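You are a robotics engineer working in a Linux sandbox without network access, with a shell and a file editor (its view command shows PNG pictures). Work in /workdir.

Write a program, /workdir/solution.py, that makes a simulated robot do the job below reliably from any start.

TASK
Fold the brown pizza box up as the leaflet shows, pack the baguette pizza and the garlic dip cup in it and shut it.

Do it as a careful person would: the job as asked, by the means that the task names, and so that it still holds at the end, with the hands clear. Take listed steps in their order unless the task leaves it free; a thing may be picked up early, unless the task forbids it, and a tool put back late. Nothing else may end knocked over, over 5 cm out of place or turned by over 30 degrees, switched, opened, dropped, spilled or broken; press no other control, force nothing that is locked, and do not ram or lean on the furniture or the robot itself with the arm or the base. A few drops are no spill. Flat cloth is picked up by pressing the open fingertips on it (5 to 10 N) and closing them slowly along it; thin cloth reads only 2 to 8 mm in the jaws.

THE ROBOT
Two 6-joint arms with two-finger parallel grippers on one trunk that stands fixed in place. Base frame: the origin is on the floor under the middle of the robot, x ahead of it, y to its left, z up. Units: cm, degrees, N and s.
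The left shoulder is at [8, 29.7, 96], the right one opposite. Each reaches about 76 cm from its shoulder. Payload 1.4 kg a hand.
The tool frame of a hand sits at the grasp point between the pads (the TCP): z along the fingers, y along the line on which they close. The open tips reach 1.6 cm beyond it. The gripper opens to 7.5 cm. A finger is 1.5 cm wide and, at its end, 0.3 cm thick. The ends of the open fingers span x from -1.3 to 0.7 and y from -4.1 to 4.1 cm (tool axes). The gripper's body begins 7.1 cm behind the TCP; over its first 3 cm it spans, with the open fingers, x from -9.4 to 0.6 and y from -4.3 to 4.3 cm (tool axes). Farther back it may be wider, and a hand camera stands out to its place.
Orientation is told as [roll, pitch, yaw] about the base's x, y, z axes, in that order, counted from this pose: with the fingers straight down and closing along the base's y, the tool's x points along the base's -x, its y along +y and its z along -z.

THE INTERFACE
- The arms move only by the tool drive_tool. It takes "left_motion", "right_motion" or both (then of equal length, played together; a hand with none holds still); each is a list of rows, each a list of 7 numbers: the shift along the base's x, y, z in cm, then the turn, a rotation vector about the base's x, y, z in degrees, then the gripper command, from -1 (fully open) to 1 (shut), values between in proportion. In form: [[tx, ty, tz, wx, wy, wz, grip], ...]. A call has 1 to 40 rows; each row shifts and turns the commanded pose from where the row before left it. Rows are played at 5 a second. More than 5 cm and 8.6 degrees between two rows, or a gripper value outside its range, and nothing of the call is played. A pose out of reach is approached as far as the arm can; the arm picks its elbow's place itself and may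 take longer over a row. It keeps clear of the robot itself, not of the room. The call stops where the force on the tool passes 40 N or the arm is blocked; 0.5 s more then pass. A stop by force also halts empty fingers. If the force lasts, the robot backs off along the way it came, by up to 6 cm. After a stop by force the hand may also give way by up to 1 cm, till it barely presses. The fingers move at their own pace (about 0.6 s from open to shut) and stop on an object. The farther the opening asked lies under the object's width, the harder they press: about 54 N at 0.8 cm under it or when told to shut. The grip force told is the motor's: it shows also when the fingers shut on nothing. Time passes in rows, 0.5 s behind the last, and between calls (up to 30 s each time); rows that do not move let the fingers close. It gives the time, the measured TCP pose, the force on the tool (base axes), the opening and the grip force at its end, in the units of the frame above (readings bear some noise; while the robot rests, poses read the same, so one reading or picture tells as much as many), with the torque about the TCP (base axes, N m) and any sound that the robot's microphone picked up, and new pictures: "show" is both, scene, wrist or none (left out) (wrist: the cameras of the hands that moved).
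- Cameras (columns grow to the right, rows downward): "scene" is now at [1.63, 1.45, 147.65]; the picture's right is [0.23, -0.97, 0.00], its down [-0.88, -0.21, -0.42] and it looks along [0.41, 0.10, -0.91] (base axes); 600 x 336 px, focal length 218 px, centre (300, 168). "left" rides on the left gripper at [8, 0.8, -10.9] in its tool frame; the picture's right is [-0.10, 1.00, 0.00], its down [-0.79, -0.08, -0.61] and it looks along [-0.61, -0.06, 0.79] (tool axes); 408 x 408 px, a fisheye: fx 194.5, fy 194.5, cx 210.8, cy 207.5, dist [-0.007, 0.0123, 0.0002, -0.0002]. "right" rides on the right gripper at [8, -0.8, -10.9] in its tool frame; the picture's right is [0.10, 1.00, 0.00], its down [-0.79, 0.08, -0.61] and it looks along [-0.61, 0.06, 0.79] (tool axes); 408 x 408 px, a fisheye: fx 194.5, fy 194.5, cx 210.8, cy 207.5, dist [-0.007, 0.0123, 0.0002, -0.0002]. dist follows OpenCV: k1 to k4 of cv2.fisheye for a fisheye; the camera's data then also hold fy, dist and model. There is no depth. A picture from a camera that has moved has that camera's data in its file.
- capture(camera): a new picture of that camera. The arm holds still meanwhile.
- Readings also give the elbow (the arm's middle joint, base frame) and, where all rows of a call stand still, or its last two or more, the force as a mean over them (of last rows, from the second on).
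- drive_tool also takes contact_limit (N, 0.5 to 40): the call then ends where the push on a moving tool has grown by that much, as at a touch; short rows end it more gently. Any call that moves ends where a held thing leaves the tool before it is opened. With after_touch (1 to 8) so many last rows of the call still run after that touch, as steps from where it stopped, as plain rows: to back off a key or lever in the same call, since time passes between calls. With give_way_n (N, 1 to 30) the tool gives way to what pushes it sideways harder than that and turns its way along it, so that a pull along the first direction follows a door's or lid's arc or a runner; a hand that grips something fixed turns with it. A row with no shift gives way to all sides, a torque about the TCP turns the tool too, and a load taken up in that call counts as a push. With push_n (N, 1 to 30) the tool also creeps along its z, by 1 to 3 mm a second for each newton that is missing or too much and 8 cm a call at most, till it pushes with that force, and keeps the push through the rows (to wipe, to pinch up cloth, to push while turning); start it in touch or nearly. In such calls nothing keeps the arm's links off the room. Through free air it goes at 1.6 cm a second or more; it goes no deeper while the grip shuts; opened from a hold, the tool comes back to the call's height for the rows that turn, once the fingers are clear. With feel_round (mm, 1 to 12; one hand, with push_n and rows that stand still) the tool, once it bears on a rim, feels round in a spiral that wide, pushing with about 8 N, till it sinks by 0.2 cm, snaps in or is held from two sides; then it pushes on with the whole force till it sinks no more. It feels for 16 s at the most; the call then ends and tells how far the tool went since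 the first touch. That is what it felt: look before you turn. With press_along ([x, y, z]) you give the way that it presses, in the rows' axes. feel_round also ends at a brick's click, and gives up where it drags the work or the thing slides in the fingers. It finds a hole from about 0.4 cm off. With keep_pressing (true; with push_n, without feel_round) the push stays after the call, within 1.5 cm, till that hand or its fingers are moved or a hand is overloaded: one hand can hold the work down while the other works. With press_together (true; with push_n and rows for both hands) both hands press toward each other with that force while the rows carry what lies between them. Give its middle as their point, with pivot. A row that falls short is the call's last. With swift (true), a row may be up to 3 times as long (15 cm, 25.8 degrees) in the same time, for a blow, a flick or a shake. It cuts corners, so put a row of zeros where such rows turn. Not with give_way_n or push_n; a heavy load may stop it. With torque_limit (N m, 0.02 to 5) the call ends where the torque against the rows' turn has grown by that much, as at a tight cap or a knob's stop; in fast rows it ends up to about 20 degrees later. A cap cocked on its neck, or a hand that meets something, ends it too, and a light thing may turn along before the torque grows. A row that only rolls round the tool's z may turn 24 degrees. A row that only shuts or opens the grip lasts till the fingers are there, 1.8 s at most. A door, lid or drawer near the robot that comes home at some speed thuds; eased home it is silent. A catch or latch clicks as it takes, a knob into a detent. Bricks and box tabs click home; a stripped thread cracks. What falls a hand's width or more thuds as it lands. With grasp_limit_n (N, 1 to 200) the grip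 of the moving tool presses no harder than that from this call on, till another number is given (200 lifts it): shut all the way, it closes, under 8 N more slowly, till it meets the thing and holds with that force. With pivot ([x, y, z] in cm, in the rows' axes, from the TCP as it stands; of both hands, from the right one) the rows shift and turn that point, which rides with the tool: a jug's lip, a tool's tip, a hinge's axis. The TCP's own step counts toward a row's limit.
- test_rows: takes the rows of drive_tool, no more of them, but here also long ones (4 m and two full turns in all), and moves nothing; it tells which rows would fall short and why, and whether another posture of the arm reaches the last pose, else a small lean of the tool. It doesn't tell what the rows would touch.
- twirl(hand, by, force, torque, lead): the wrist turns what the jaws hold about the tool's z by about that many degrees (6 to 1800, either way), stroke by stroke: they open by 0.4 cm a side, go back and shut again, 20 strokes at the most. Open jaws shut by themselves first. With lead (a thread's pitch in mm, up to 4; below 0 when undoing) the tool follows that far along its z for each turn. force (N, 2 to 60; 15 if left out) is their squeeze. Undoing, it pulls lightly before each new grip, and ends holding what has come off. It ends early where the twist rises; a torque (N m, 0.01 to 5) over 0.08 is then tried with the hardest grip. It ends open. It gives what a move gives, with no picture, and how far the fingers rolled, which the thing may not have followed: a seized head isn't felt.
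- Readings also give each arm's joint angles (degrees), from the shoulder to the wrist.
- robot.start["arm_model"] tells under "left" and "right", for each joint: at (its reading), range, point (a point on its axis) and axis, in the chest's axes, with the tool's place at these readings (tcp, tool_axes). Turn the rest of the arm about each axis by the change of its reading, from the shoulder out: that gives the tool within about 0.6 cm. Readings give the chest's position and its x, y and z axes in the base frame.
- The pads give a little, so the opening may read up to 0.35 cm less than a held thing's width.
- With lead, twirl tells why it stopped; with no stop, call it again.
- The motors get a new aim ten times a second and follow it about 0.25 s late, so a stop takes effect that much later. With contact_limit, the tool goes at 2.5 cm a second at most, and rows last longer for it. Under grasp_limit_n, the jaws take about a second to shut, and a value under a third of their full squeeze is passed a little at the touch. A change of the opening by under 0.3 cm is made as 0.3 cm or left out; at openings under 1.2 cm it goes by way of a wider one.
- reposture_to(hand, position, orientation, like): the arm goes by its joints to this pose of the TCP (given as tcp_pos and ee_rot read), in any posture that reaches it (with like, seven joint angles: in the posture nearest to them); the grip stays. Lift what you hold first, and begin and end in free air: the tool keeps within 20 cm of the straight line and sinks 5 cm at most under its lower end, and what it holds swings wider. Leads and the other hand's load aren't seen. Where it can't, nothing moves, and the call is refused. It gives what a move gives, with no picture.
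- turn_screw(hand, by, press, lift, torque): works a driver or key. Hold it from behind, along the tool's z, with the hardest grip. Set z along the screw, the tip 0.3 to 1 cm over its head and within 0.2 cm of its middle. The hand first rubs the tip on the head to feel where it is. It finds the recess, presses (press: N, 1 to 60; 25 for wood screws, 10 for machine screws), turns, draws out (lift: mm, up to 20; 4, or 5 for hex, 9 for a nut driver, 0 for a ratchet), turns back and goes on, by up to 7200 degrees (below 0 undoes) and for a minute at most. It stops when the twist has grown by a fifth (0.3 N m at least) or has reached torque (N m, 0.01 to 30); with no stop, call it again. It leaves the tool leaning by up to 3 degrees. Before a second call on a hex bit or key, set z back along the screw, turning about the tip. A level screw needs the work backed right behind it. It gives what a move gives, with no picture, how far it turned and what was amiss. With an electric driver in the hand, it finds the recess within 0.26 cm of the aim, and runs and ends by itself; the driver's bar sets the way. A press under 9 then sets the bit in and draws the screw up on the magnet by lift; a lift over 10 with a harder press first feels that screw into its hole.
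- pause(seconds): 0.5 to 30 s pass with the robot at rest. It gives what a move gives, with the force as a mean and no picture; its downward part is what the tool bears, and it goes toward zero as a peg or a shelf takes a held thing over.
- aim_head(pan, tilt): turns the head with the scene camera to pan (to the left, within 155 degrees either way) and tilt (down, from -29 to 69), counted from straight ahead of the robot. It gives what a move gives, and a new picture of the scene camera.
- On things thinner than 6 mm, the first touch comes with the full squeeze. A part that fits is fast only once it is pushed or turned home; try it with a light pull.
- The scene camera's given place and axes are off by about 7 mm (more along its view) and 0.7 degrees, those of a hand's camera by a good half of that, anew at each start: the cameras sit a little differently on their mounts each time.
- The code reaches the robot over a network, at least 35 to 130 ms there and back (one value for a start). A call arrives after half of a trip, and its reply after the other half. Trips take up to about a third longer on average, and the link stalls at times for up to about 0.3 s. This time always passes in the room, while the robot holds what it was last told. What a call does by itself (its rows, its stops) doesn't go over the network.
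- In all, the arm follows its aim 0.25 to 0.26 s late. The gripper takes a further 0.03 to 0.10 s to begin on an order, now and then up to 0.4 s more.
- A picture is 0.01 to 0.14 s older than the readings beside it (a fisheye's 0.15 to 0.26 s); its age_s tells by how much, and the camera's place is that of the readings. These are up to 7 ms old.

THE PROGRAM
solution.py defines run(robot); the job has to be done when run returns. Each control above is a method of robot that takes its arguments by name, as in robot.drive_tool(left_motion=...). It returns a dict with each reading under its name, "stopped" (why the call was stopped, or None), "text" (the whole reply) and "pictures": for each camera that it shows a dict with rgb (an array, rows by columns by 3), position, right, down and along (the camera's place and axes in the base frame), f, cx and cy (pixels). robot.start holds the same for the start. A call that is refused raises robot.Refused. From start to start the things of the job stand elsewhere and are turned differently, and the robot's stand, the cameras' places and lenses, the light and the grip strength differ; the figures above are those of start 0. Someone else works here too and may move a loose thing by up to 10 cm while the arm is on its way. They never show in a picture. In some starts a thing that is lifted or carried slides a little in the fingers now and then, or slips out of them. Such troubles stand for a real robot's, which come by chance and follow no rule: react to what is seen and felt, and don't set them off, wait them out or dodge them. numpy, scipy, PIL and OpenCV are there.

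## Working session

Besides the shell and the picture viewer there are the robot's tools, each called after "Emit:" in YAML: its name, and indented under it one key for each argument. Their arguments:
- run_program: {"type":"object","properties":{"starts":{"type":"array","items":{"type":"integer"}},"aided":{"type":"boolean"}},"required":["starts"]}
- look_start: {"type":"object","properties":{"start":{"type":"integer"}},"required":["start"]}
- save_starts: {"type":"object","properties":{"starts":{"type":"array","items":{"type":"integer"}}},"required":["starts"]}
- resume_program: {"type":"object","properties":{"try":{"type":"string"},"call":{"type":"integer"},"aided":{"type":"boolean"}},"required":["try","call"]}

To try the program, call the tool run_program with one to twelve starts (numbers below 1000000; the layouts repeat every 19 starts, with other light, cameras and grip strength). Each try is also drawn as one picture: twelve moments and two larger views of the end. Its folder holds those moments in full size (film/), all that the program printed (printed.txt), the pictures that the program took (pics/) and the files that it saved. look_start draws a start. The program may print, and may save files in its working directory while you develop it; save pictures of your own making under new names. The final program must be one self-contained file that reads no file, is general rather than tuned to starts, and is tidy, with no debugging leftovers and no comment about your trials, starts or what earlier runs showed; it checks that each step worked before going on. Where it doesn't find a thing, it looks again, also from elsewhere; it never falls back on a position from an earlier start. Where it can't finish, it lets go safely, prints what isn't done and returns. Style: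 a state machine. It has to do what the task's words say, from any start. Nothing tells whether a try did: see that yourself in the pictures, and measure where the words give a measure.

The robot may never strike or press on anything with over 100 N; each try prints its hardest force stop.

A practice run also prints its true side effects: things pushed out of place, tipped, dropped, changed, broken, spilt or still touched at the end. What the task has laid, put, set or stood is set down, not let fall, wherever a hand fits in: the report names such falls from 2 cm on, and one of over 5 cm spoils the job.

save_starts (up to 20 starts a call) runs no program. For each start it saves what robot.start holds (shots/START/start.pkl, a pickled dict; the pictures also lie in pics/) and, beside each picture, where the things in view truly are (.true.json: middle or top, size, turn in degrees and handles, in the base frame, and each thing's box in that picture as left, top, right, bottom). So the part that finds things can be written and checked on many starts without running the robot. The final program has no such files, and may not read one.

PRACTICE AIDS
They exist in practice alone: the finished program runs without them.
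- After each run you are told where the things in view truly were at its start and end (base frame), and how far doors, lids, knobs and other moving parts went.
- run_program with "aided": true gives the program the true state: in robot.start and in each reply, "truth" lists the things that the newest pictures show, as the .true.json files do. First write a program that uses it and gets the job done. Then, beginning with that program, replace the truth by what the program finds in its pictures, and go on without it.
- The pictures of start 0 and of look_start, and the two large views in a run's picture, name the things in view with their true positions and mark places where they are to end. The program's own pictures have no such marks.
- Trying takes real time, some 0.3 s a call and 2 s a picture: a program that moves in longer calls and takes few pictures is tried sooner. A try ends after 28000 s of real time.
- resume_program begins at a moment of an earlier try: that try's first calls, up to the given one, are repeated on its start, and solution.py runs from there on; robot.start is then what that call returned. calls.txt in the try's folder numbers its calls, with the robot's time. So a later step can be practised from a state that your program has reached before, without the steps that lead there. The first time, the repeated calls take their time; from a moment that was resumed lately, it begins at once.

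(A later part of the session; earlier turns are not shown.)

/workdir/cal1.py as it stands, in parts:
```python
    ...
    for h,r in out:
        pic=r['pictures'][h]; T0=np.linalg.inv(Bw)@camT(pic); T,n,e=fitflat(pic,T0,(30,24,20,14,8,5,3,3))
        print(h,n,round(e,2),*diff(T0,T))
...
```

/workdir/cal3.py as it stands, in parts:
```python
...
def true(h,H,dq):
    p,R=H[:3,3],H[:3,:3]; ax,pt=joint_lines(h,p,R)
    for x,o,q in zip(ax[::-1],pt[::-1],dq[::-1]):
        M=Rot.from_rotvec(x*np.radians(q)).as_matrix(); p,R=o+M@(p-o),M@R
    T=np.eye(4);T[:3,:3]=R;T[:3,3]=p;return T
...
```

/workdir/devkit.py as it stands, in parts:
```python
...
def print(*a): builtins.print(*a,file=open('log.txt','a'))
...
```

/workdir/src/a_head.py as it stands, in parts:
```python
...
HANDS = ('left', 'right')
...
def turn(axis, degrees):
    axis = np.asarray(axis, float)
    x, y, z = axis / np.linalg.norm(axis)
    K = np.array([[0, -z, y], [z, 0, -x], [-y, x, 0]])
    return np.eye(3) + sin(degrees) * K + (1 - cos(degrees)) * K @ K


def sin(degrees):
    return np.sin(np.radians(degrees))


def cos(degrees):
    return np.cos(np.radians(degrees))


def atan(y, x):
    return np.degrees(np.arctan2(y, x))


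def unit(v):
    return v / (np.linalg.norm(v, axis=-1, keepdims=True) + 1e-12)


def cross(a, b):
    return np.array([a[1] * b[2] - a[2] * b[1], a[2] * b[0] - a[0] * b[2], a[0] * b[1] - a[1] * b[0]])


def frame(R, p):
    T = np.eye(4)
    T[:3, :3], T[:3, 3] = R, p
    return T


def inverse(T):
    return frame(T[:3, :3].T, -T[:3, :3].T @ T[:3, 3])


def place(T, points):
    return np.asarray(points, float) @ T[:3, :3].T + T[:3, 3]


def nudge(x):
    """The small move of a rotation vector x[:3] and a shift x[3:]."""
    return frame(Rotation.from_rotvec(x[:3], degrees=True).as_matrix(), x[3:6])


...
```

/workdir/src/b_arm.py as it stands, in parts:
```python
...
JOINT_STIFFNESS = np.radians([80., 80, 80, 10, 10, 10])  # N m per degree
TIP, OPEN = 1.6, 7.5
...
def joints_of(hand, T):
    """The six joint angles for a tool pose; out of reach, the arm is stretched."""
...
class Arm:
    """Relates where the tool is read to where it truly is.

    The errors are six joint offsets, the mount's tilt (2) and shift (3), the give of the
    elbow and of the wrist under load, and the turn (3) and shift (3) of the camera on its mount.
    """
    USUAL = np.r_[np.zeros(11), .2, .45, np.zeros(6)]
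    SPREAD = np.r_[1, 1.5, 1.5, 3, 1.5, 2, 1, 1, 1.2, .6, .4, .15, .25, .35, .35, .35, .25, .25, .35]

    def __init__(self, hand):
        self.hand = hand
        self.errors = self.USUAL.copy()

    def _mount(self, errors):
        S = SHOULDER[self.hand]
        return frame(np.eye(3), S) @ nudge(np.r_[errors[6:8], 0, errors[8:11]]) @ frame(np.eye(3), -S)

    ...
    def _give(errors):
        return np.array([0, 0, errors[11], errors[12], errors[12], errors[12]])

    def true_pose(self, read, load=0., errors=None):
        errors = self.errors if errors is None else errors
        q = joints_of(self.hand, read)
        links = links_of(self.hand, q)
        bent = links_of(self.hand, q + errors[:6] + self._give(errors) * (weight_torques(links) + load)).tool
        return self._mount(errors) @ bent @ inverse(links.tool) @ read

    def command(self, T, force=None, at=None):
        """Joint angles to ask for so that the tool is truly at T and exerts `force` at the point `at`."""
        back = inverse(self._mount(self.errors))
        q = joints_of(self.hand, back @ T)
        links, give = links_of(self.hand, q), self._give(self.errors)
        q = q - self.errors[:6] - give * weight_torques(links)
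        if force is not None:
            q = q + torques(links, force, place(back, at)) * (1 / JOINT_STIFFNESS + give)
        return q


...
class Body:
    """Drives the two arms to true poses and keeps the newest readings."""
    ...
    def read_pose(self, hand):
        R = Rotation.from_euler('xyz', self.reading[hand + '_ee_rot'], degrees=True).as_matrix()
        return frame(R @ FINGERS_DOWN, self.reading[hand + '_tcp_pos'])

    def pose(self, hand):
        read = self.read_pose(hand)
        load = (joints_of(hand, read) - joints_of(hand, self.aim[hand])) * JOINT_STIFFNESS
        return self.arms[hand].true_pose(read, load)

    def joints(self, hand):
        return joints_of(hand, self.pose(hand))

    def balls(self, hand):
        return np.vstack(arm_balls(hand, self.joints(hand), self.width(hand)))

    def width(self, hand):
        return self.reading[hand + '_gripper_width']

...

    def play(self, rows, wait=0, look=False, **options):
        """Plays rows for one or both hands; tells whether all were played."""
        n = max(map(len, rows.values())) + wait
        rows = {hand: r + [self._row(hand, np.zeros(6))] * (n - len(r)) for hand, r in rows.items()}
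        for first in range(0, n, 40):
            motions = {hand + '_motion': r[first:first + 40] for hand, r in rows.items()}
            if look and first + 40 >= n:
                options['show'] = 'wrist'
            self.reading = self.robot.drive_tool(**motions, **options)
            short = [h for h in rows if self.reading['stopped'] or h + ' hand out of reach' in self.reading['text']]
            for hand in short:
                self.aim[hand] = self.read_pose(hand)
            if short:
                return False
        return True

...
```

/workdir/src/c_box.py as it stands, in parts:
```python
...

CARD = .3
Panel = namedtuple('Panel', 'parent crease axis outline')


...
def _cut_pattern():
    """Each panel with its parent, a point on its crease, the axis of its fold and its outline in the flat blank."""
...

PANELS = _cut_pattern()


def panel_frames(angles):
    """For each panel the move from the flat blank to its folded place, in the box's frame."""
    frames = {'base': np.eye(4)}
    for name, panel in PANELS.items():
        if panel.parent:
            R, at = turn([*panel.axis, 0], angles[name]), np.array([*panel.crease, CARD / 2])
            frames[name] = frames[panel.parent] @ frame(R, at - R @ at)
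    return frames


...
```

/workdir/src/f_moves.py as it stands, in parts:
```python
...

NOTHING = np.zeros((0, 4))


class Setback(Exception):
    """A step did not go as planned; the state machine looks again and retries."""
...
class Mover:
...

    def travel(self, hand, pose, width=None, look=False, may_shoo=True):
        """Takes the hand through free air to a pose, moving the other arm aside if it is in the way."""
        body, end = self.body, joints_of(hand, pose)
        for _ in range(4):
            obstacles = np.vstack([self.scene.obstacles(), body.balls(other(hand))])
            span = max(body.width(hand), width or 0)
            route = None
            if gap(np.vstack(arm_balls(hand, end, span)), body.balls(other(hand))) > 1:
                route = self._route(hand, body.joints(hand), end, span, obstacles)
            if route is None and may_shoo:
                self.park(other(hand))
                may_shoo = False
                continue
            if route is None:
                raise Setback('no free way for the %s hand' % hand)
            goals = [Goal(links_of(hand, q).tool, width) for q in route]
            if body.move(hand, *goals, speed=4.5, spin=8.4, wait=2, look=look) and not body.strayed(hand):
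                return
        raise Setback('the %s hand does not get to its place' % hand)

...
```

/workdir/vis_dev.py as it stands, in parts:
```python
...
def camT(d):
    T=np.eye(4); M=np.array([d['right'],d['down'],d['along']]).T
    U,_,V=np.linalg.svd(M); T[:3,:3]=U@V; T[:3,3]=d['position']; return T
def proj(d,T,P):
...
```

View /workdir/view/a.png

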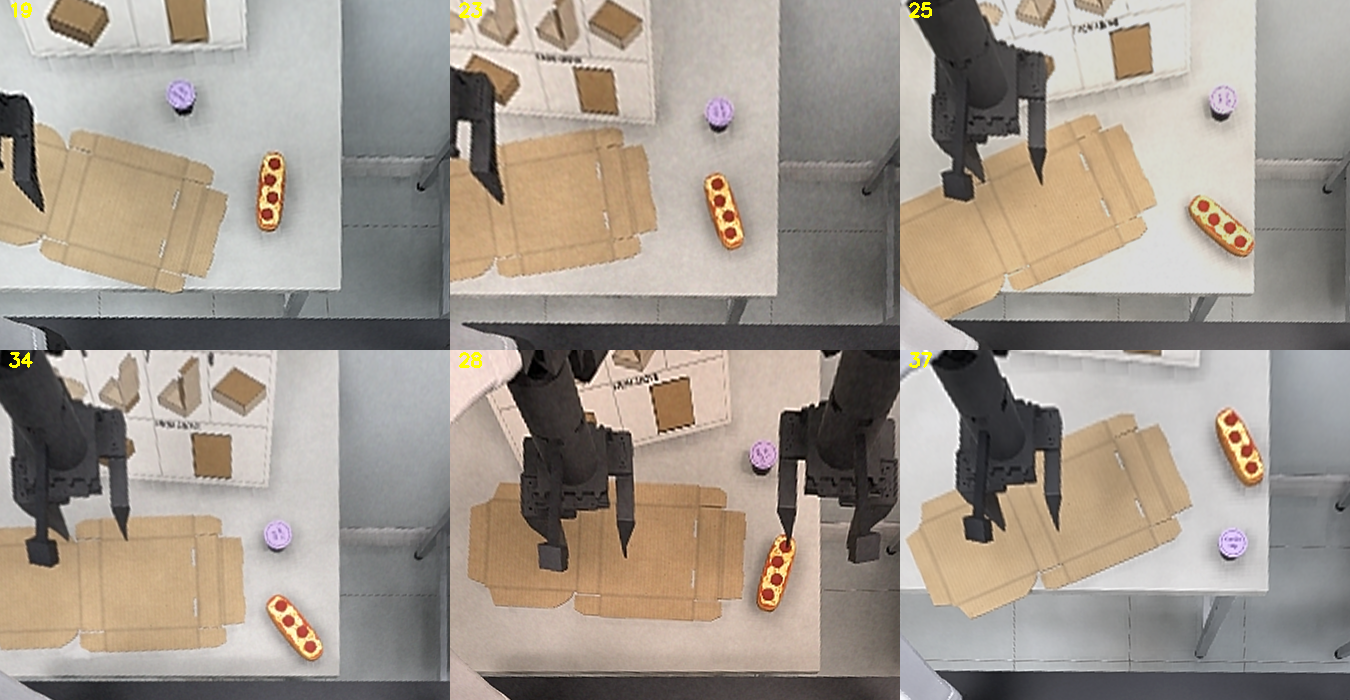

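```bash
cd /workdir; mkdir -p old/src1; cp src/* x3.py devkit.py old/src1/; python3 - <<'E'
import re
s=open('src/b_arm.py').read()
s=s.replace('''    The errors are six joint offsets, the mount's tilt (2) and shift (3), the give of the
    elbow and of the wrist under load, and the turn (3) and shift (3) of the camera on its mount.
    """
    USUAL = np.r_[np.zeros(11), .2, .45, np.zeros(6)]
    SPREAD = np.r_[1, 1.5, 1.5, 3, 1.5, 2, 1, 1, 1.2, .6, .4, .15, .25, .35, .35, .35, .25, .25, .35]
''','''    The errors are six joint offsets, the mount's tilt (2) and shift (3), the give of the elbow and of the
    wrist under load, the turn (3) and shift (3) of the camera, and six offsets that hold only near one posture.
    """
    USUAL = np.r_[np.zeros(11), .2, .45, np.zeros(12)]
    SPREAD = np.r_[1, 1.5, 1.5, 3, 2, 2, 1, 1, 1, .7, .5, .15, .25, .35, .35, .35, .25, .25, .45, .15, .15, .2, .4, .4, .4]
    CAMERA, PASSING = slice(13, 19), slice(19, 25)
''')
s=s.replace("q + errors[:6] + self._give(errors)","q + errors[:6] + errors[self.PASSING] + self._give(errors)")
s=s.replace("q = q - self.errors[:6] - give","q = q - self.errors[:6] - self.errors[self.PASSING] - give")
s=s.replace('''    def pose(self, hand):
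        read = self.read_pose(hand)
        load = (joints_of(hand, read) - joints_of(hand, self.aim[hand])) * JOINT_STIFFNESS
        return self.arms[hand].true_pose(read, load)
''','''    def load(self, hand):
        return (joints_of(hand, self.read_pose(hand)) - joints_of(hand, self.aim[hand])) * JOINT_STIFFNESS

    def pose(self, hand):
        return self.arms[hand].true_pose(self.read_pose(hand), self.load(hand))
''')
s=s.replace("def play(self, rows, wait=0, look=False, **options):","def play(self, rows, wait=0, **options):").replace('''            if look and first + 40 >= n:
                options['show'] = 'wrist'
''','')
open('src/b_arm.py','w').write(s)
s=open('src/c_box.py').read()
s=s[:s.index('def panel_frames')]+'''HINGES = [name for name in PANELS if name != 'base']


def panel_frames(angles):
    """For each panel the move from the flat blank to its folded place, in the box's frame."""
    frames = {'base': np.eye(4)}
    for name in HINGES:
        panel = PANELS[name]
        R, at = turn([*panel.axis, 0], angles[name]), np.array([*panel.crease, CARD / 2])
        frames[name] = frames[panel.parent] @ frame(R, at - R @ at)
    return frames


def _along_rim(outline, pitch, margin):
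    """Points along a panel's outline, each with the outward direction."""
    rim = np.array(outline, float)
    for a, b in zip(rim, np.roll(rim, -1, 0)):
        length, along = np.linalg.norm(b - a), unit(b - a)
        outward = np.array([along[1], -along[0]])
        outward *= -1 if cv2.pointPolygonTest(np.float32(rim), tuple((a + b) / 2 + .05 * outward), False) > 0 else 1
        for t in np.arange(margin, length - margin, pitch):
            yield a + t * along, outward


def _scatter(outline, pitch=1.2):
    """Points over a panel's mid-plane and along its rim."""
    points = [point for point, _ in _along_rim(outline, pitch, 0)]
    (u0, v0), (u1, v1) = np.min(outline, 0), np.max(outline, 0)
    points += [(u, v) for u in np.arange(u0, u1, pitch) for v in np.arange(v0, v1, pitch)
               if cv2.pointPolygonTest(np.float32(outline), (u, v), True) > .4]
    return np.c_[points, np.full(len(points), CARD / 2)]


def _panel_map():
    """The flat blank drawn at 20 cells a cm; each cell holds its panel's number."""
    cells = np.full((1600, 1600), -1, np.int32)
    for k, panel in enumerate(PANELS.values()):
        cv2.fillPoly(cells, [np.int32(np.round(np.array(panel.outline) * 20 + 800))], k)
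    return cells


SCATTER = {name: _scatter(panel.outline) for name, panel in PANELS.items()}
PANEL_MAP = _panel_map()


def panel_at(points):
    cells = np.clip(np.round(points[..., :2] * 20 + 800), 0, 1599).astype(int)
    return PANEL_MAP[cells[..., 1], cells[..., 0]]


class Scene:
    """What is known of the bench and the things on it."""

    def __init__(self):
        self.table = 74.
        self.box = None
        self.angles = dict.fromkeys(HINGES, 0.)
        self.front_edge = self.right_edge = None
        self.clutter = NOTHING
        self.food = {}

    def box_points(self, without=()):
        frames = panel_frames(self.angles)
        return np.vstack([place(frames[name], SCATTER[name]) for name in PANELS if name not in without])

    def box_balls(self, without=()):
        """Spheres over the parts of the box that stand off the table."""
        points = self.box_points(without)
        points = points[points[:, 2] > .7]
        return np.c_[place(self.box, points), np.full(len(points), CARD / 2)]

    def food_balls(self, without=()):
        return np.vstack([NOTHING] + [np.c_[place(pose, FOOD[name].balls[:, :3]), FOOD[name].balls[:, 3]]
                                      for name, pose in self.food.items() if name not in without])

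    def obstacles(self, without=()):
        return np.vstack([self.box_balls(without), self.food_balls(without), self.clutter])


Food = namedtuple('Food', 'length width height balls')
FOOD = {'baguette': Food(15., 5.2, 2.6, np.array([(x, y, 1.3, 1.5) for x in np.linspace(-6, 6, 9) for y in (-1.2, 1.2)])),
        'cup': Food(5.4, 5.4, 2.9, np.array([(1.4 * cos(a), 1.4 * sin(a), 1.8, 1.5) for a in range(0, 360, 60)]))}
'''
s=s.replace("PANELS = _cut_pattern()\n\n\nHINGES","PANELS = _cut_pattern()\nHINGES").replace("CARD = .3\n","CARD = .3\nNOTHING = np.zeros((0, 4))\n")
open('src/c_box.py','w').write(s)
s=open('src/f_moves.py').read().replace("NOTHING = np.zeros((0, 4))\n\n\n","\n")
open('src/f_moves.py','w').write(s)
E
cat > src/d_sight.py <<'E'


# ---------------------------------------------------------------- pictures

def blur(image, sigma):
    return cv2.GaussianBlur(image, (0, 0), sigma)


def sample(image, pixels, outside=0.):
    return map_coordinates(image, [pixels[..., 1], pixels[..., 0]], order=1, cval=outside)


class View:
    """A picture with its lens, and the maps in which card and edges are looked for."""

    def __init__(self, camera, picture):
        self.camera, self.lens = camera, picture
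        axes = np.array([picture['right'], picture['down'], picture['along']]).T
        self.given = frame(Rotation.from_matrix(axes).as_matrix(), picture['position'])
        colour = np.log(blur(np.float32(picture['rgb']), .6) + 6)
        rows, columns = np.indices(colour.shape[:2])
        self.light = np.log(np.exp(colour).mean(-1))
        if camera == 'scene':
            grey, dark, self.inside = colour.reshape(-1, 3), np.median(self.light) - .6, rows >= 0
        else:
            grey = colour[335:395, 180:240].reshape(-1, 3)  # the gripper's housing
            dark, self.inside = np.median(grey.mean(1)) + .35, np.hypot(columns - 204, rows - 204) < 212
        self.tint = colour - colour[..., 1:2] - np.median(grey - grey[:, 1:2], 0)
        self.card = np.clip((self.tint[..., 0] - self.tint[..., 2] - .06) / .34, 0, 1)
        self.clear = np.float32(self.inside & ((self.light > dark) | (self.card > .7)))
        self.busy = np.sqrt(blur(sum(g ** 2 for g in np.gradient(self.light)), 1.2))

    def project(self, camera, points):
        lens, seen = self.lens, place(inverse(camera), points)
        if 'dist' in lens:
            off = np.hypot(seen[..., 0], seen[..., 1]) + 1e-9
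            angle = np.arctan2(off, seen[..., 2])
            scale = angle * np.polyval([*lens['dist'][::-1], 1], np.minimum(angle, 1.6) ** 2) / off
        else:
            scale = 1 / np.maximum(seen[..., 2], 1e-3)
        return seen[..., :2] * scale[..., None] * [lens['f'], lens.get('fy', lens['f'])] + [lens['cx'], lens['cy']]

    def fingertip(self, near):
        """The point of the dark finger that ends near this pixel, if it stands out."""
        corner = np.round(near).astype(int) - 18
        patch = cv2.resize(np.exp(self.light[corner[1]:corner[1] + 37, corner[0]:corner[0] + 37]), None, fx=4, fy=4)
        dark, bright = np.percentile(patch[-20:], 5), np.percentile(patch[:50], 20)
        if bright < 1.7 * dark:
            return None
        parts = cv2.connectedComponents(np.uint8(patch < (dark + bright) / 2))[1]
        rows, columns = np.nonzero(parts == np.bincount(parts[-20:][parts[-20:] > 0]).argmax())
        if rows.min() < 4:
            return None
        return corner + (np.array([columns[rows < rows.min() + 8].mean(), rows.min()]) + .5) / 4 - .5


def behind(balls, eye, points, margin):
    """Tells which of the points the spheres hide from the eye."""
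    rays, centres = points - eye, balls[:, :3] - eye
    depth = unit(rays) @ centres.T
    off = np.sqrt(np.maximum((centres ** 2).sum(1) - depth ** 2, 0))
    return ((depth > 3) & (depth < np.linalg.norm(rays, axis=1)[:, None] + 1) & (off < balls[:, 3] + margin)).any(1)


class Edges:
    """The edges of the folded box that an eye can see: against the background (`outer`), or raised rims over card."""
    _rim = [(k, *point, *outward) for k, panel in enumerate(PANELS.values())
            for point, outward in _along_rim(panel.outline, .5, .35)]
    PANEL = np.array(_rim)[:, 0].astype(int)
    POINT, OUTWARD = np.insert(np.array(_rim)[:, 1:3], 2, CARD / 2, 1), np.insert(np.array(_rim)[:, 3:], 2, 0, 1)
    CUT = panel_at(POINT + .15 * OUTWARD) < 0

    def __init__(self, frames, eye):
        """All in the box's frame; `frames` holds the panels' frames in their order."""
        axes = frames[self.PANEL, :3, :3]
        middle, outward, face = self.placed(frames, self.PANEL, self.POINT), np.einsum('nij,nj->ni', axes, self.OUTWARD), axes[:, :, 2]
        ray = unit(middle - eye)
        aside = unit(np.cross(np.cross(face, outward), ray))
        aside *= np.where((aside * outward).sum(1) < 0, -1, 1)[:, None]
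        hits = self._hits(frames, eye, middle + .1 * aside)
        hits[self.PANEL, np.arange(len(middle))] = np.inf
        seen = (1 - hits.min(0)) * np.linalg.norm(middle - eye, axis=1) < .35
        covered = [np.isfinite(self._hits(frames, eye, middle + step * aside)).any(0) for step in (.4, 1.)]
        outer, facing = ~covered[0] & ~covered[1], (ray * outward).sum(1) < 0
        keep = seen & (outer | covered[0] & self.CUT & (middle[:, 2] > .8))
        rise = np.sign((aside * face).sum(1)) * np.where(facing, np.where(outer, .08, 0), CARD / 2)
        self.panel, self.local, self.outer = self.PANEL[keep], (self.POINT + rise[:, None] * Z)[keep], outer[keep]
        self.along, self.aside = np.cross(face, outward)[keep], aside[keep]
        self.points = self.placed(frames, self.panel, self.local)

    @staticmethod
    def placed(frames, panel, local):
        return np.einsum('nij,nj->ni', frames[panel, :3, :3], local) + frames[panel, :3, 3]

    @staticmethod
    def _hits(frames, eye, targets):
        """For each panel and target, the share of the way at which the ray meets that panel."""
        start = np.einsum('kji,kj->ki', frames[:, :3, :3], eye - frames[:, :3, 3])[:, None]
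        rays = (targets - eye) @ frames[:, :3, :3]
        hits = np.full(rays.shape[:2], np.inf)
        for level in (.03, CARD - .03):
            share = (level - start[..., 2]) / (rays[..., 2] + 1e-9)
            met = (panel_at(start + share[..., None] * rays) == np.arange(len(frames))[:, None]) & (share > 0)
            hits = np.where(met, np.minimum(hits, share), hits)
        return hits


Shot = namedtuple('Shot', 'view read load width hiding')


class Sight:
    """A Kalman filter over the box's place, its folds and the errors of the arms and cameras, fed by pictures."""
    PLACE, FOLDS = slice(0, 4), slice(4, 18)
    OWN = {'left': slice(18, 43), 'right': slice(43, 68), 'scene': slice(68, 74)}
    FINGERTIP = np.array([.68, .19, TIP])  # as the camera sees it; y counts from the pad

    def __init__(self, body, scene):
        self.body, self.scene = body, scene
        self.state = np.r_[0, 0, scene.table, 0, np.zeros(14), Arm.USUAL, Arm.USUAL, np.zeros(6)]
        self.doubt = np.diag(np.r_[30, 30, 2, 40, np.full(14, .3), Arm.SPREAD, Arm.SPREAD, .5, .5, .5, .5, .5, .9] ** 2)
        self.mounts = {hand: inverse(body.read_pose(hand)) @ View(hand, body.reading['pictures'][hand]).given for hand in HANDS}
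        self.postures = {hand: body.joints(hand) for hand in HANDS}
        self._publish()

    def _publish(self):
        self.scene.box, self.scene.table = self._box(self.state), self.state[2]
        self.scene.angles = dict(zip(HINGES, self.state[self.FOLDS]))
        for hand in HANDS:
            self.body.arms[hand].errors = self.state[self.OWN[hand]]

    @staticmethod
    def _box(state):
        return frame(turn(Z, state[3]), state[:3])

    def _frames(self, state):
        return np.array([*panel_frames(dict(zip(HINGES, state[self.FOLDS]))).values()])

    def camera(self, shot, state=None):
        """Where the camera truly was."""
        name = shot.view.camera
        errors = (self.state if state is None else state)[self.OWN[name]]
        if name == 'scene':
            return shot.view.given @ nudge(errors)
        return self.body.arms[name].true_pose(shot.read, shot.load, errors) @ self.mounts[name] @ nudge(errors[Arm.CAMERA])

    def shoot(self, camera):
        body = self.body
        view = View(camera, body.robot.capture(camera=camera)['pictures'][camera])
        arms = np.vstack([body.balls(hand) + [0, 0, 0, .2 if hand == camera else 1] for hand in HANDS])
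        if camera == 'scene':
            return Shot(view, None, None, None, arms)
        return Shot(view, view.given @ inverse(self.mounts[camera]), body.load(camera), body.width(camera), arms)

    # What the robot's own work changes

    def box_may_move(self, shift, spin, to=None):
        if to is not None:
            self.state[[0, 1, 3]] = *to[:2, 3], atan(to[1, 0], to[0, 0])
        self.doubt[[0, 1, 3], [0, 1, 3]] += np.square([shift, shift, spin])
        self._publish()

    def expect(self, spread, **angles):
        """These folds should now stand at these angles, each give or take `spread`."""
        for name, angle in angles.items():
            k = self.FOLDS.start + HINGES.index(name)
            self.state[k], self.doubt[k], self.doubt[:, k] = angle, 0, 0
            self.doubt[k, k] = spread ** 2
        self._publish()

    def may_bend(self, spread, **shares):
        """These folds may have moved together, each by its share of `spread`."""
        way = np.zeros(len(self.state))
        way[self.FOLDS] = [shares.get(name, 0) for name in HINGES]
        self.doubt += spread ** 2 * np.outer(way, way)

    def spread(self, *names):
        """The doubt that is left about the sum of these folds."""
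        picked = [self.FOLDS.start + HINGES.index(name) for name in names]
        return np.sqrt(self.doubt[np.ix_(picked, picked)].sum())

    # Fitting the box to a picture

    def _edges(self, shot, state):
        """The edges in view, with their pixels and their outward normals in the picture."""
        view, box = shot.view, self._box(state)
        camera = inverse(box) @ self.camera(shot, state)
        edges = Edges(self._frames(state), camera[:3, 3])
        pixels = view.project(camera, edges.points)
        along = unit(view.project(camera, edges.points + .1 * edges.along) - pixels)
        normals = along[:, ::-1] * [1, -1]
        normals *= np.sign(((view.project(camera, edges.points + .1 * edges.aside) - pixels) * normals).sum(1))[:, None]
        hiding = np.vstack([shot.hiding, self.scene.food_balls()])
        keep = (sample(np.float32(view.inside), pixels) > .9) & ~behind(hiding, place(box, camera[:3, 3]), place(box, edges.points), .15)
        return edges.panel[keep], edges.local[keep], edges.outer[keep], pixels[keep], normals[keep]

    @staticmethod
    def _profile(view, outer, pixels, normals, steps):
        """How much of an edge there is at these steps along each normal, from 0 to about 1."""
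        def at(image, shift):
            return sample(image, pixels[:, None] + normals[:, None] * (steps + shift)[:, None])
        step = .6 * (at(view.card, -1) - at(view.card, 1)) + .5 * (at(view.card, -3) - at(view.card, 3))
        ridge = np.tanh((at(view.busy, 0) - (at(view.busy, -5) + at(view.busy, 5)) / 2) / .06)
        return np.where(outer[:, None], step, ridge), np.minimum(at(view.clear, -3.5), at(view.clear, 3.5)) > .9

    def _agreement(self, shot, state, panels):
        panel, _, outer, pixels, normals = self._edges(shot, state)
        picked = np.isin(panel, panels)
        strength, clear = self._profile(shot.view, outer[picked], pixels[picked], normals[picked], np.arange(-1.5, 1.6, .75))
        return ((strength.max(1, initial=0) - .35) * clear.all(1)).sum()

    def _scan(self, shot, state, doubt):
        """Tries the doubtful folds through their whole range; gives the state and the panels that were not made out."""
        unseen = []
        spreads, ways = np.linalg.eigh(doubt[self.FOLDS, self.FOLDS])
        doubtful = [(np.sqrt(s), w) for s, w in zip(spreads[::-1], ways.T[::-1]) if s > 3.5 ** 2]
        for spread, way in doubtful * (1 + (len(doubtful) > 1)):
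            way = np.r_[np.zeros(4), way, np.zeros(len(state) - 18)]
            panels = np.flatnonzero(abs(self._frames(state + way) - self._frames(state)).max((1, 2)) > .03)
            done = (state - self.state) @ way
            steps = np.arange(-3 * spread, 3 * spread, 1.5 if len(panels) > 3 else 2.5)
            trials = [(step, state + (step - done) * way) for step in steps]
            trials = [(step, trial) for step, trial in trials if trial[self.FOLDS][abs(way[self.FOLDS]) > .3].min() > -25]
            scores = [self._agreement(shot, trial, panels) - (step / spread) ** 2 for step, trial in trials]
            unseen = [k for k in unseen if k not in panels]
            if max(scores) > 2.5:
                state = trials[np.argmax(scores)][1]
            else:
                unseen += list(panels)
        return state, unseen

    def _tips(self, shot):
        """The fingertips in the tool's frame and in the picture."""
        if shot.view.camera == 'scene' or shot.width < OPEN - .2:
            return np.zeros((0, 3)), np.zeros((0, 2))
        mount = self.mounts[shot.view.camera]
        tips = [(self.FINGERTIP + Y * shot.width / 2) * [1, s, 1] for s in (-1, 1)]
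        found = [(tip, shot.view.fingertip(shot.view.project(mount, tip))) for tip in tips]
        found = [pair for pair in found if pair[1] is not None]
        return np.reshape([tip for tip, _ in found], (-1, 3)), np.reshape([pixel for _, pixel in found], (-1, 2))

    def _refine(self, shot, state, doubt, skipped, rounds, widest):
        """Pulls the state to the nearest edges; gives it with its doubt and the count and share of edges that fit."""
        view, own = shot.view, self.OWN[shot.view.camera]
        tips, tip_pixels = self._tips(shot)
        free = np.r_[0:18, own.start:own.stop]
        for k in range(rounds):
            if k % 3 == 0:
                found = self._edges(shot, state)
                panel, local, outer, _, normals = (a[~np.isin(found[0], skipped)] for a in found)

                def predict(x):
                    pixels = view.project(inverse(self._box(x)) @ self.camera(shot, x), Edges.placed(self._frames(x), panel, local))
                    seen = view.project(self.mounts[view.camera] @ nudge(x[own][Arm.CAMERA]), tips) if len(tips) else tip_pixels
                    return pixels, np.r_[(pixels * normals).sum(1), seen.ravel()]
                base = predict(state)[1]
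                slopes = np.zeros((len(base), len(state)))
                slopes[:, free] = np.transpose([predict(state + step)[1] - base for step in .02 * np.eye(len(state))[free]]) / .02
                vague = 3 * np.sqrt(((slopes @ doubt) * slopes).sum(1))[:len(panel)]
            pixels, now = predict(state)
            reach = np.maximum(np.minimum(vague, widest) * .6 ** k, 2.5)
            steps = np.arange(-reach.max(initial=3) - 1, reach.max(initial=3) + 1.1, .25)
            strength, clear = self._profile(view, outer, pixels, normals, steps)
            strength *= clear & (abs(steps) < reach[:, None] + 1)
            best = steps[np.argmax(strength * np.exp(-.3 * (steps / reach[:, None]) ** 2), 1)]
            peak = np.where(abs(steps - best[:, None]) < 2, strength, 0)
            top = peak.max(1, initial=0)
            share = np.maximum(peak - .75 * top[:, None], 0)
            misses = np.r_[share @ steps / (share.sum(1) + 1e-9), tip_pixels.ravel() - now[len(panel):]]
            trust = np.r_[(top > .35) * np.where(outer, 1 / 1.5 ** 2, 1 / 3 ** 2), np.full(tips.size // 3 * 2, 2.)]
            scale = np.r_[np.maximum(reach / 3, .8), np.full(tips.size // 3 * 2, max(8 * .6 ** k, 1.))]
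            move = np.zeros(len(state))
            for _ in range(4):
                weights = trust / (1 + ((misses - slopes @ move) / scale) ** 2)
                after = np.linalg.inv(np.linalg.inv(doubt) + slopes.T @ (weights[:, None] * slopes))
                move = after @ (slopes.T @ (weights * misses) + np.linalg.solve(doubt, self.state - state))
            state = state + move
        fits = ((top > .35) & (abs(misses - slopes @ move)[:len(panel)] < 1.3))[outer]
        return state, (after + after.T) / 2, fits.sum(), fits.sum() / max(clear[outer][:, len(steps) // 2].sum(), 1)

    def _search(self, shot, span, spin):
        """The state with the box where its shape best matches the card in the picture."""
        view, state, camera = shot.view, self.state.copy(), self.camera(shot)
        edges = Edges(self._frames(state), place(inverse(self._box(state)), camera[:3, 3]))
        around = (edges.points + 1.6 * edges.aside)[edges.outer][::3]
        points = np.vstack([(edges.points - 1.2 * edges.aside)[edges.outer][::3], self.scene.box_points()[::9], around])
        signs = np.r_[np.ones(len(points) - len(around)), -1.5 * np.ones(len(around))]
        image = blur((view.card - .5) * view.clear, 1)
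        for reach, turns, pitch in ((span, spin, 1.5), (1.5, 4, .5)):
            shifts = np.mgrid[-reach:reach + .1:pitch, -reach:reach + .1:pitch, 0:1].reshape(3, -1).T + state[:3]
            yaws = state[3] + np.arange(-turns, turns + .1, 2.6 * pitch)
            scores = np.array([sample(image, view.project(camera, shifts[:, None] + points @ turn(Z, yaw).T)) @ signs for yaw in yaws])
            best = np.unravel_index(scores.argmax(), scores.shape)
            state[:4] = *shifts[best[1]], yaws[best[0]]
        return state

    def _fit(self, shot, state, doubt, widest):
        vague = np.sqrt(np.diag(doubt)[self.FOLDS]) > 3.5
        if vague.any():
            moved = abs(self._frames(state + np.r_[np.zeros(4), vague, np.zeros(len(state) - 18)]) - self._frames(state))
            state = self._refine(shot, state, doubt, np.flatnonzero(moved.max((1, 2)) > 1e-6), 3, widest)[0]
        state, unseen = self._scan(shot, state, doubt)
        return self._refine(shot, state, doubt, unseen, 6, 7 if vague.any() else widest)

    def _forget_posture(self, shot):
        hand = shot.view.camera
        posture = joints_of(hand, shot.read)
        kept = np.exp(-np.linalg.norm(posture - self.postures[hand]) / 50 - .05)
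        picked = np.arange(len(self.state))[self.OWN[hand]][Arm.PASSING]
        self.postures[hand] = posture
        self.state[picked] *= kept
        self.doubt[picked] *= kept
        self.doubt[:, picked] *= kept
        self.doubt[picked, picked] += (1 - kept ** 2) * Arm.SPREAD[Arm.PASSING] ** 2

    def observe(self, shot, span=12., spin=24.):
        """Updates the estimate from a picture; tells whether the box was made out in it."""
        if shot.view.camera in HANDS:
            self._forget_posture(shot)
        state, doubt, count, share = self._fit(shot, self.state, self.doubt, 14)
        if share < .75:
            loose = self.doubt.copy()
            loose[[0, 1, 3], [0, 1, 3]] += 16, 16, 50
            again = self._fit(shot, self._search(shot, span, spin), loose, 14)
            if again[3] > share + .1 and again[2] > count:
                state, doubt, count, share = again
        self.last = count, share
        if count < 20 or share < .55:
            return False
        self.state, self.doubt = state, doubt
        self._publish()
        return True
E
cat src/f_moves.py | sed -i 's/, look=False, may_shoo/, may_shoo/; s/, wait=2, look=look)/, wait=2)/' src/f_moves.py; cat > t.py <<'E'
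import glob,sys,time,json
exec(''.join(open(f).read() for f in sorted(glob.glob('src/*.py'))))
import pickle
f2=lambda a,n=2: ' '.join(f'{x:.{n}f}' for x in np.ravel(a))
class R:
    def capture(s,camera): return s.start
for k in range(int(sys.argv[1]),int(sys.argv[2])):
    r=R(); r.start=pickle.load(open(f'shots/{k}/start.pkl','rb')); b=Body(r); sc=Scene(); S=Sight(b,sc); t=time.time()
    T={t['name']:t for f in glob.glob(f'shots/{k}/pics/*.true.json') for t in json.load(open(f))['things']}['brown pizza box']; tr=np.r_[T['centre'][:2],74,T['yaw']]
    S.box_may_move(0,0,frame(np.eye(3),[44,12,74])); sh=S.shoot('scene'); S.state=S._search(sh,27,40); o=f'{k} '+f2(S.state[:4]-tr,1)
    ok=S.observe(sh); o+=f' | {ok} {S.last[0]} {S.last[1]:.2f} '+f2(S.state[:4]-tr,1)
    ok=S.observe(S.shoot('left')); o+=f' | {ok} {S.last[0]} {S.last[1]:.2f} '+f2(S.state[:4]-tr,1)
    print(o,f'{time.time()-t:.1f}s')
E
python3 t.py 0 19
```

```text
0 0.0 1.1 0.0 -0.4 | True 179 1.01 -0.2 0.1 0.8 -0.1 | True 231 1.00 -0.2 0.0 0.3 -0.1 1.6s
1 2.1 1.8 0.0 -0.9 | True 156 1.00 1.8 1.5 0.7 -0.5 | True 207 1.00 1.5 0.7 0.6 -0.5 1.1s
2 -0.1 -1.2 0.0 -0.5 | True 178 0.99 0.4 -0.9 -0.2 -0.3 | True 243 1.00 0.3 -0.9 -0.2 -0.4 1.0s
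3 1.2 0.1 0.0 0.9 | True 155 0.95 0.7 -0.3 0.6 0.5 | True 217 0.98 0.3 -0.1 0.2 0.7 1.1s
4 0.4 -0.1 0.0 1.6 | True 155 1.00 -0.1 -0.5 1.3 0.9 | True 243 1.00 0.1 -0.3 0.9 1.0 1.2s
5 1.7 0.2 0.0 -1.0 | True 172 0.91 0.8 -0.6 0.9 -0.6 | True 196 0.94 -0.2 -0.4 0.1 -0.1 1.3s
6 0.4 0.6 0.0 -0.1 | True 174 1.00 0.6 0.4 -0.1 -0.5 | True 245 1.00 0.7 0.3 -0.1 -0.4 1.7s
7 -0.7 1.3 0.0 -0.1 | True 184 0.99 -0.4 0.7 0.6 0.5 | True 244 1.00 -0.2 0.4 0.3 0.1 1.5s
8 -0.6 1.7 0.0 0.9 | True 219 1.00 -0.4 1.2 -0.5 0.5 | True 227 1.00 -0.1 0.6 -0.3 0.3 2.1s
9 0.5 0.9 0.0 0.6 | True 202 1.00 0.7 0.6 0.2 0.8 | True 207 1.00 0.2 0.3 -0.3 0.8 1.3s
10 1.5 0.4 0.0 0.2 | True 148 1.01 0.9 -0.0 0.8 0.1 | True 211 1.00 0.3 -0.2 0.1 0.2 1.4s
11 -1.0 0.1 0.0 -0.7 | True 214 0.97 -0.8 -0.0 -0.2 -0.1 | True 227 0.97 -0.4 -0.1 -0.0 -0.2 1.9s
12 1.4 1.2 0.0 0.6 | True 189 1.00 0.8 0.5 1.1 0.4 | True 200 1.00 0.2 0.4 0.3 0.7 2.0s
13 2.0 0.0 0.0 -0.2 | True 192 1.00 1.6 -0.2 0.0 -0.4 | True 223 0.99 0.8 -0.3 -0.3 -0.3 1.7s
14 0.7 1.0 0.0 0.4 | True 219 1.00 -0.0 0.6 0.0 0.4 | True 218 0.99 -0.4 0.3 -0.2 0.5 1.2s
15 -0.7 0.3 0.0 0.8 | True 207 1.00 -0.3 0.1 0.1 0.9 | True 238 1.00 0.1 0.2 0.2 0.7 1.0s
16 1.4 0.0 0.0 0.4 | True 152 1.00 0.4 0.2 0.9 0.3 | True 238 1.01 0.6 0.0 0.7 0.3 0.9s
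17 -0.8 -1.2 0.0 -0.1 | True 190 1.00 0.2 -0.5 -1.0 -0.3 | True 245 1.00 0.0 -0.3 -0.8 -0.0 1.1s
18 -0.8 0.2 0.0 -0.7 | True 225 1.00 -0.1 0.1 0.0 -0.0 | True 223 0.99 -0.1 -0.2 -0.0 0.0 1.3s
```

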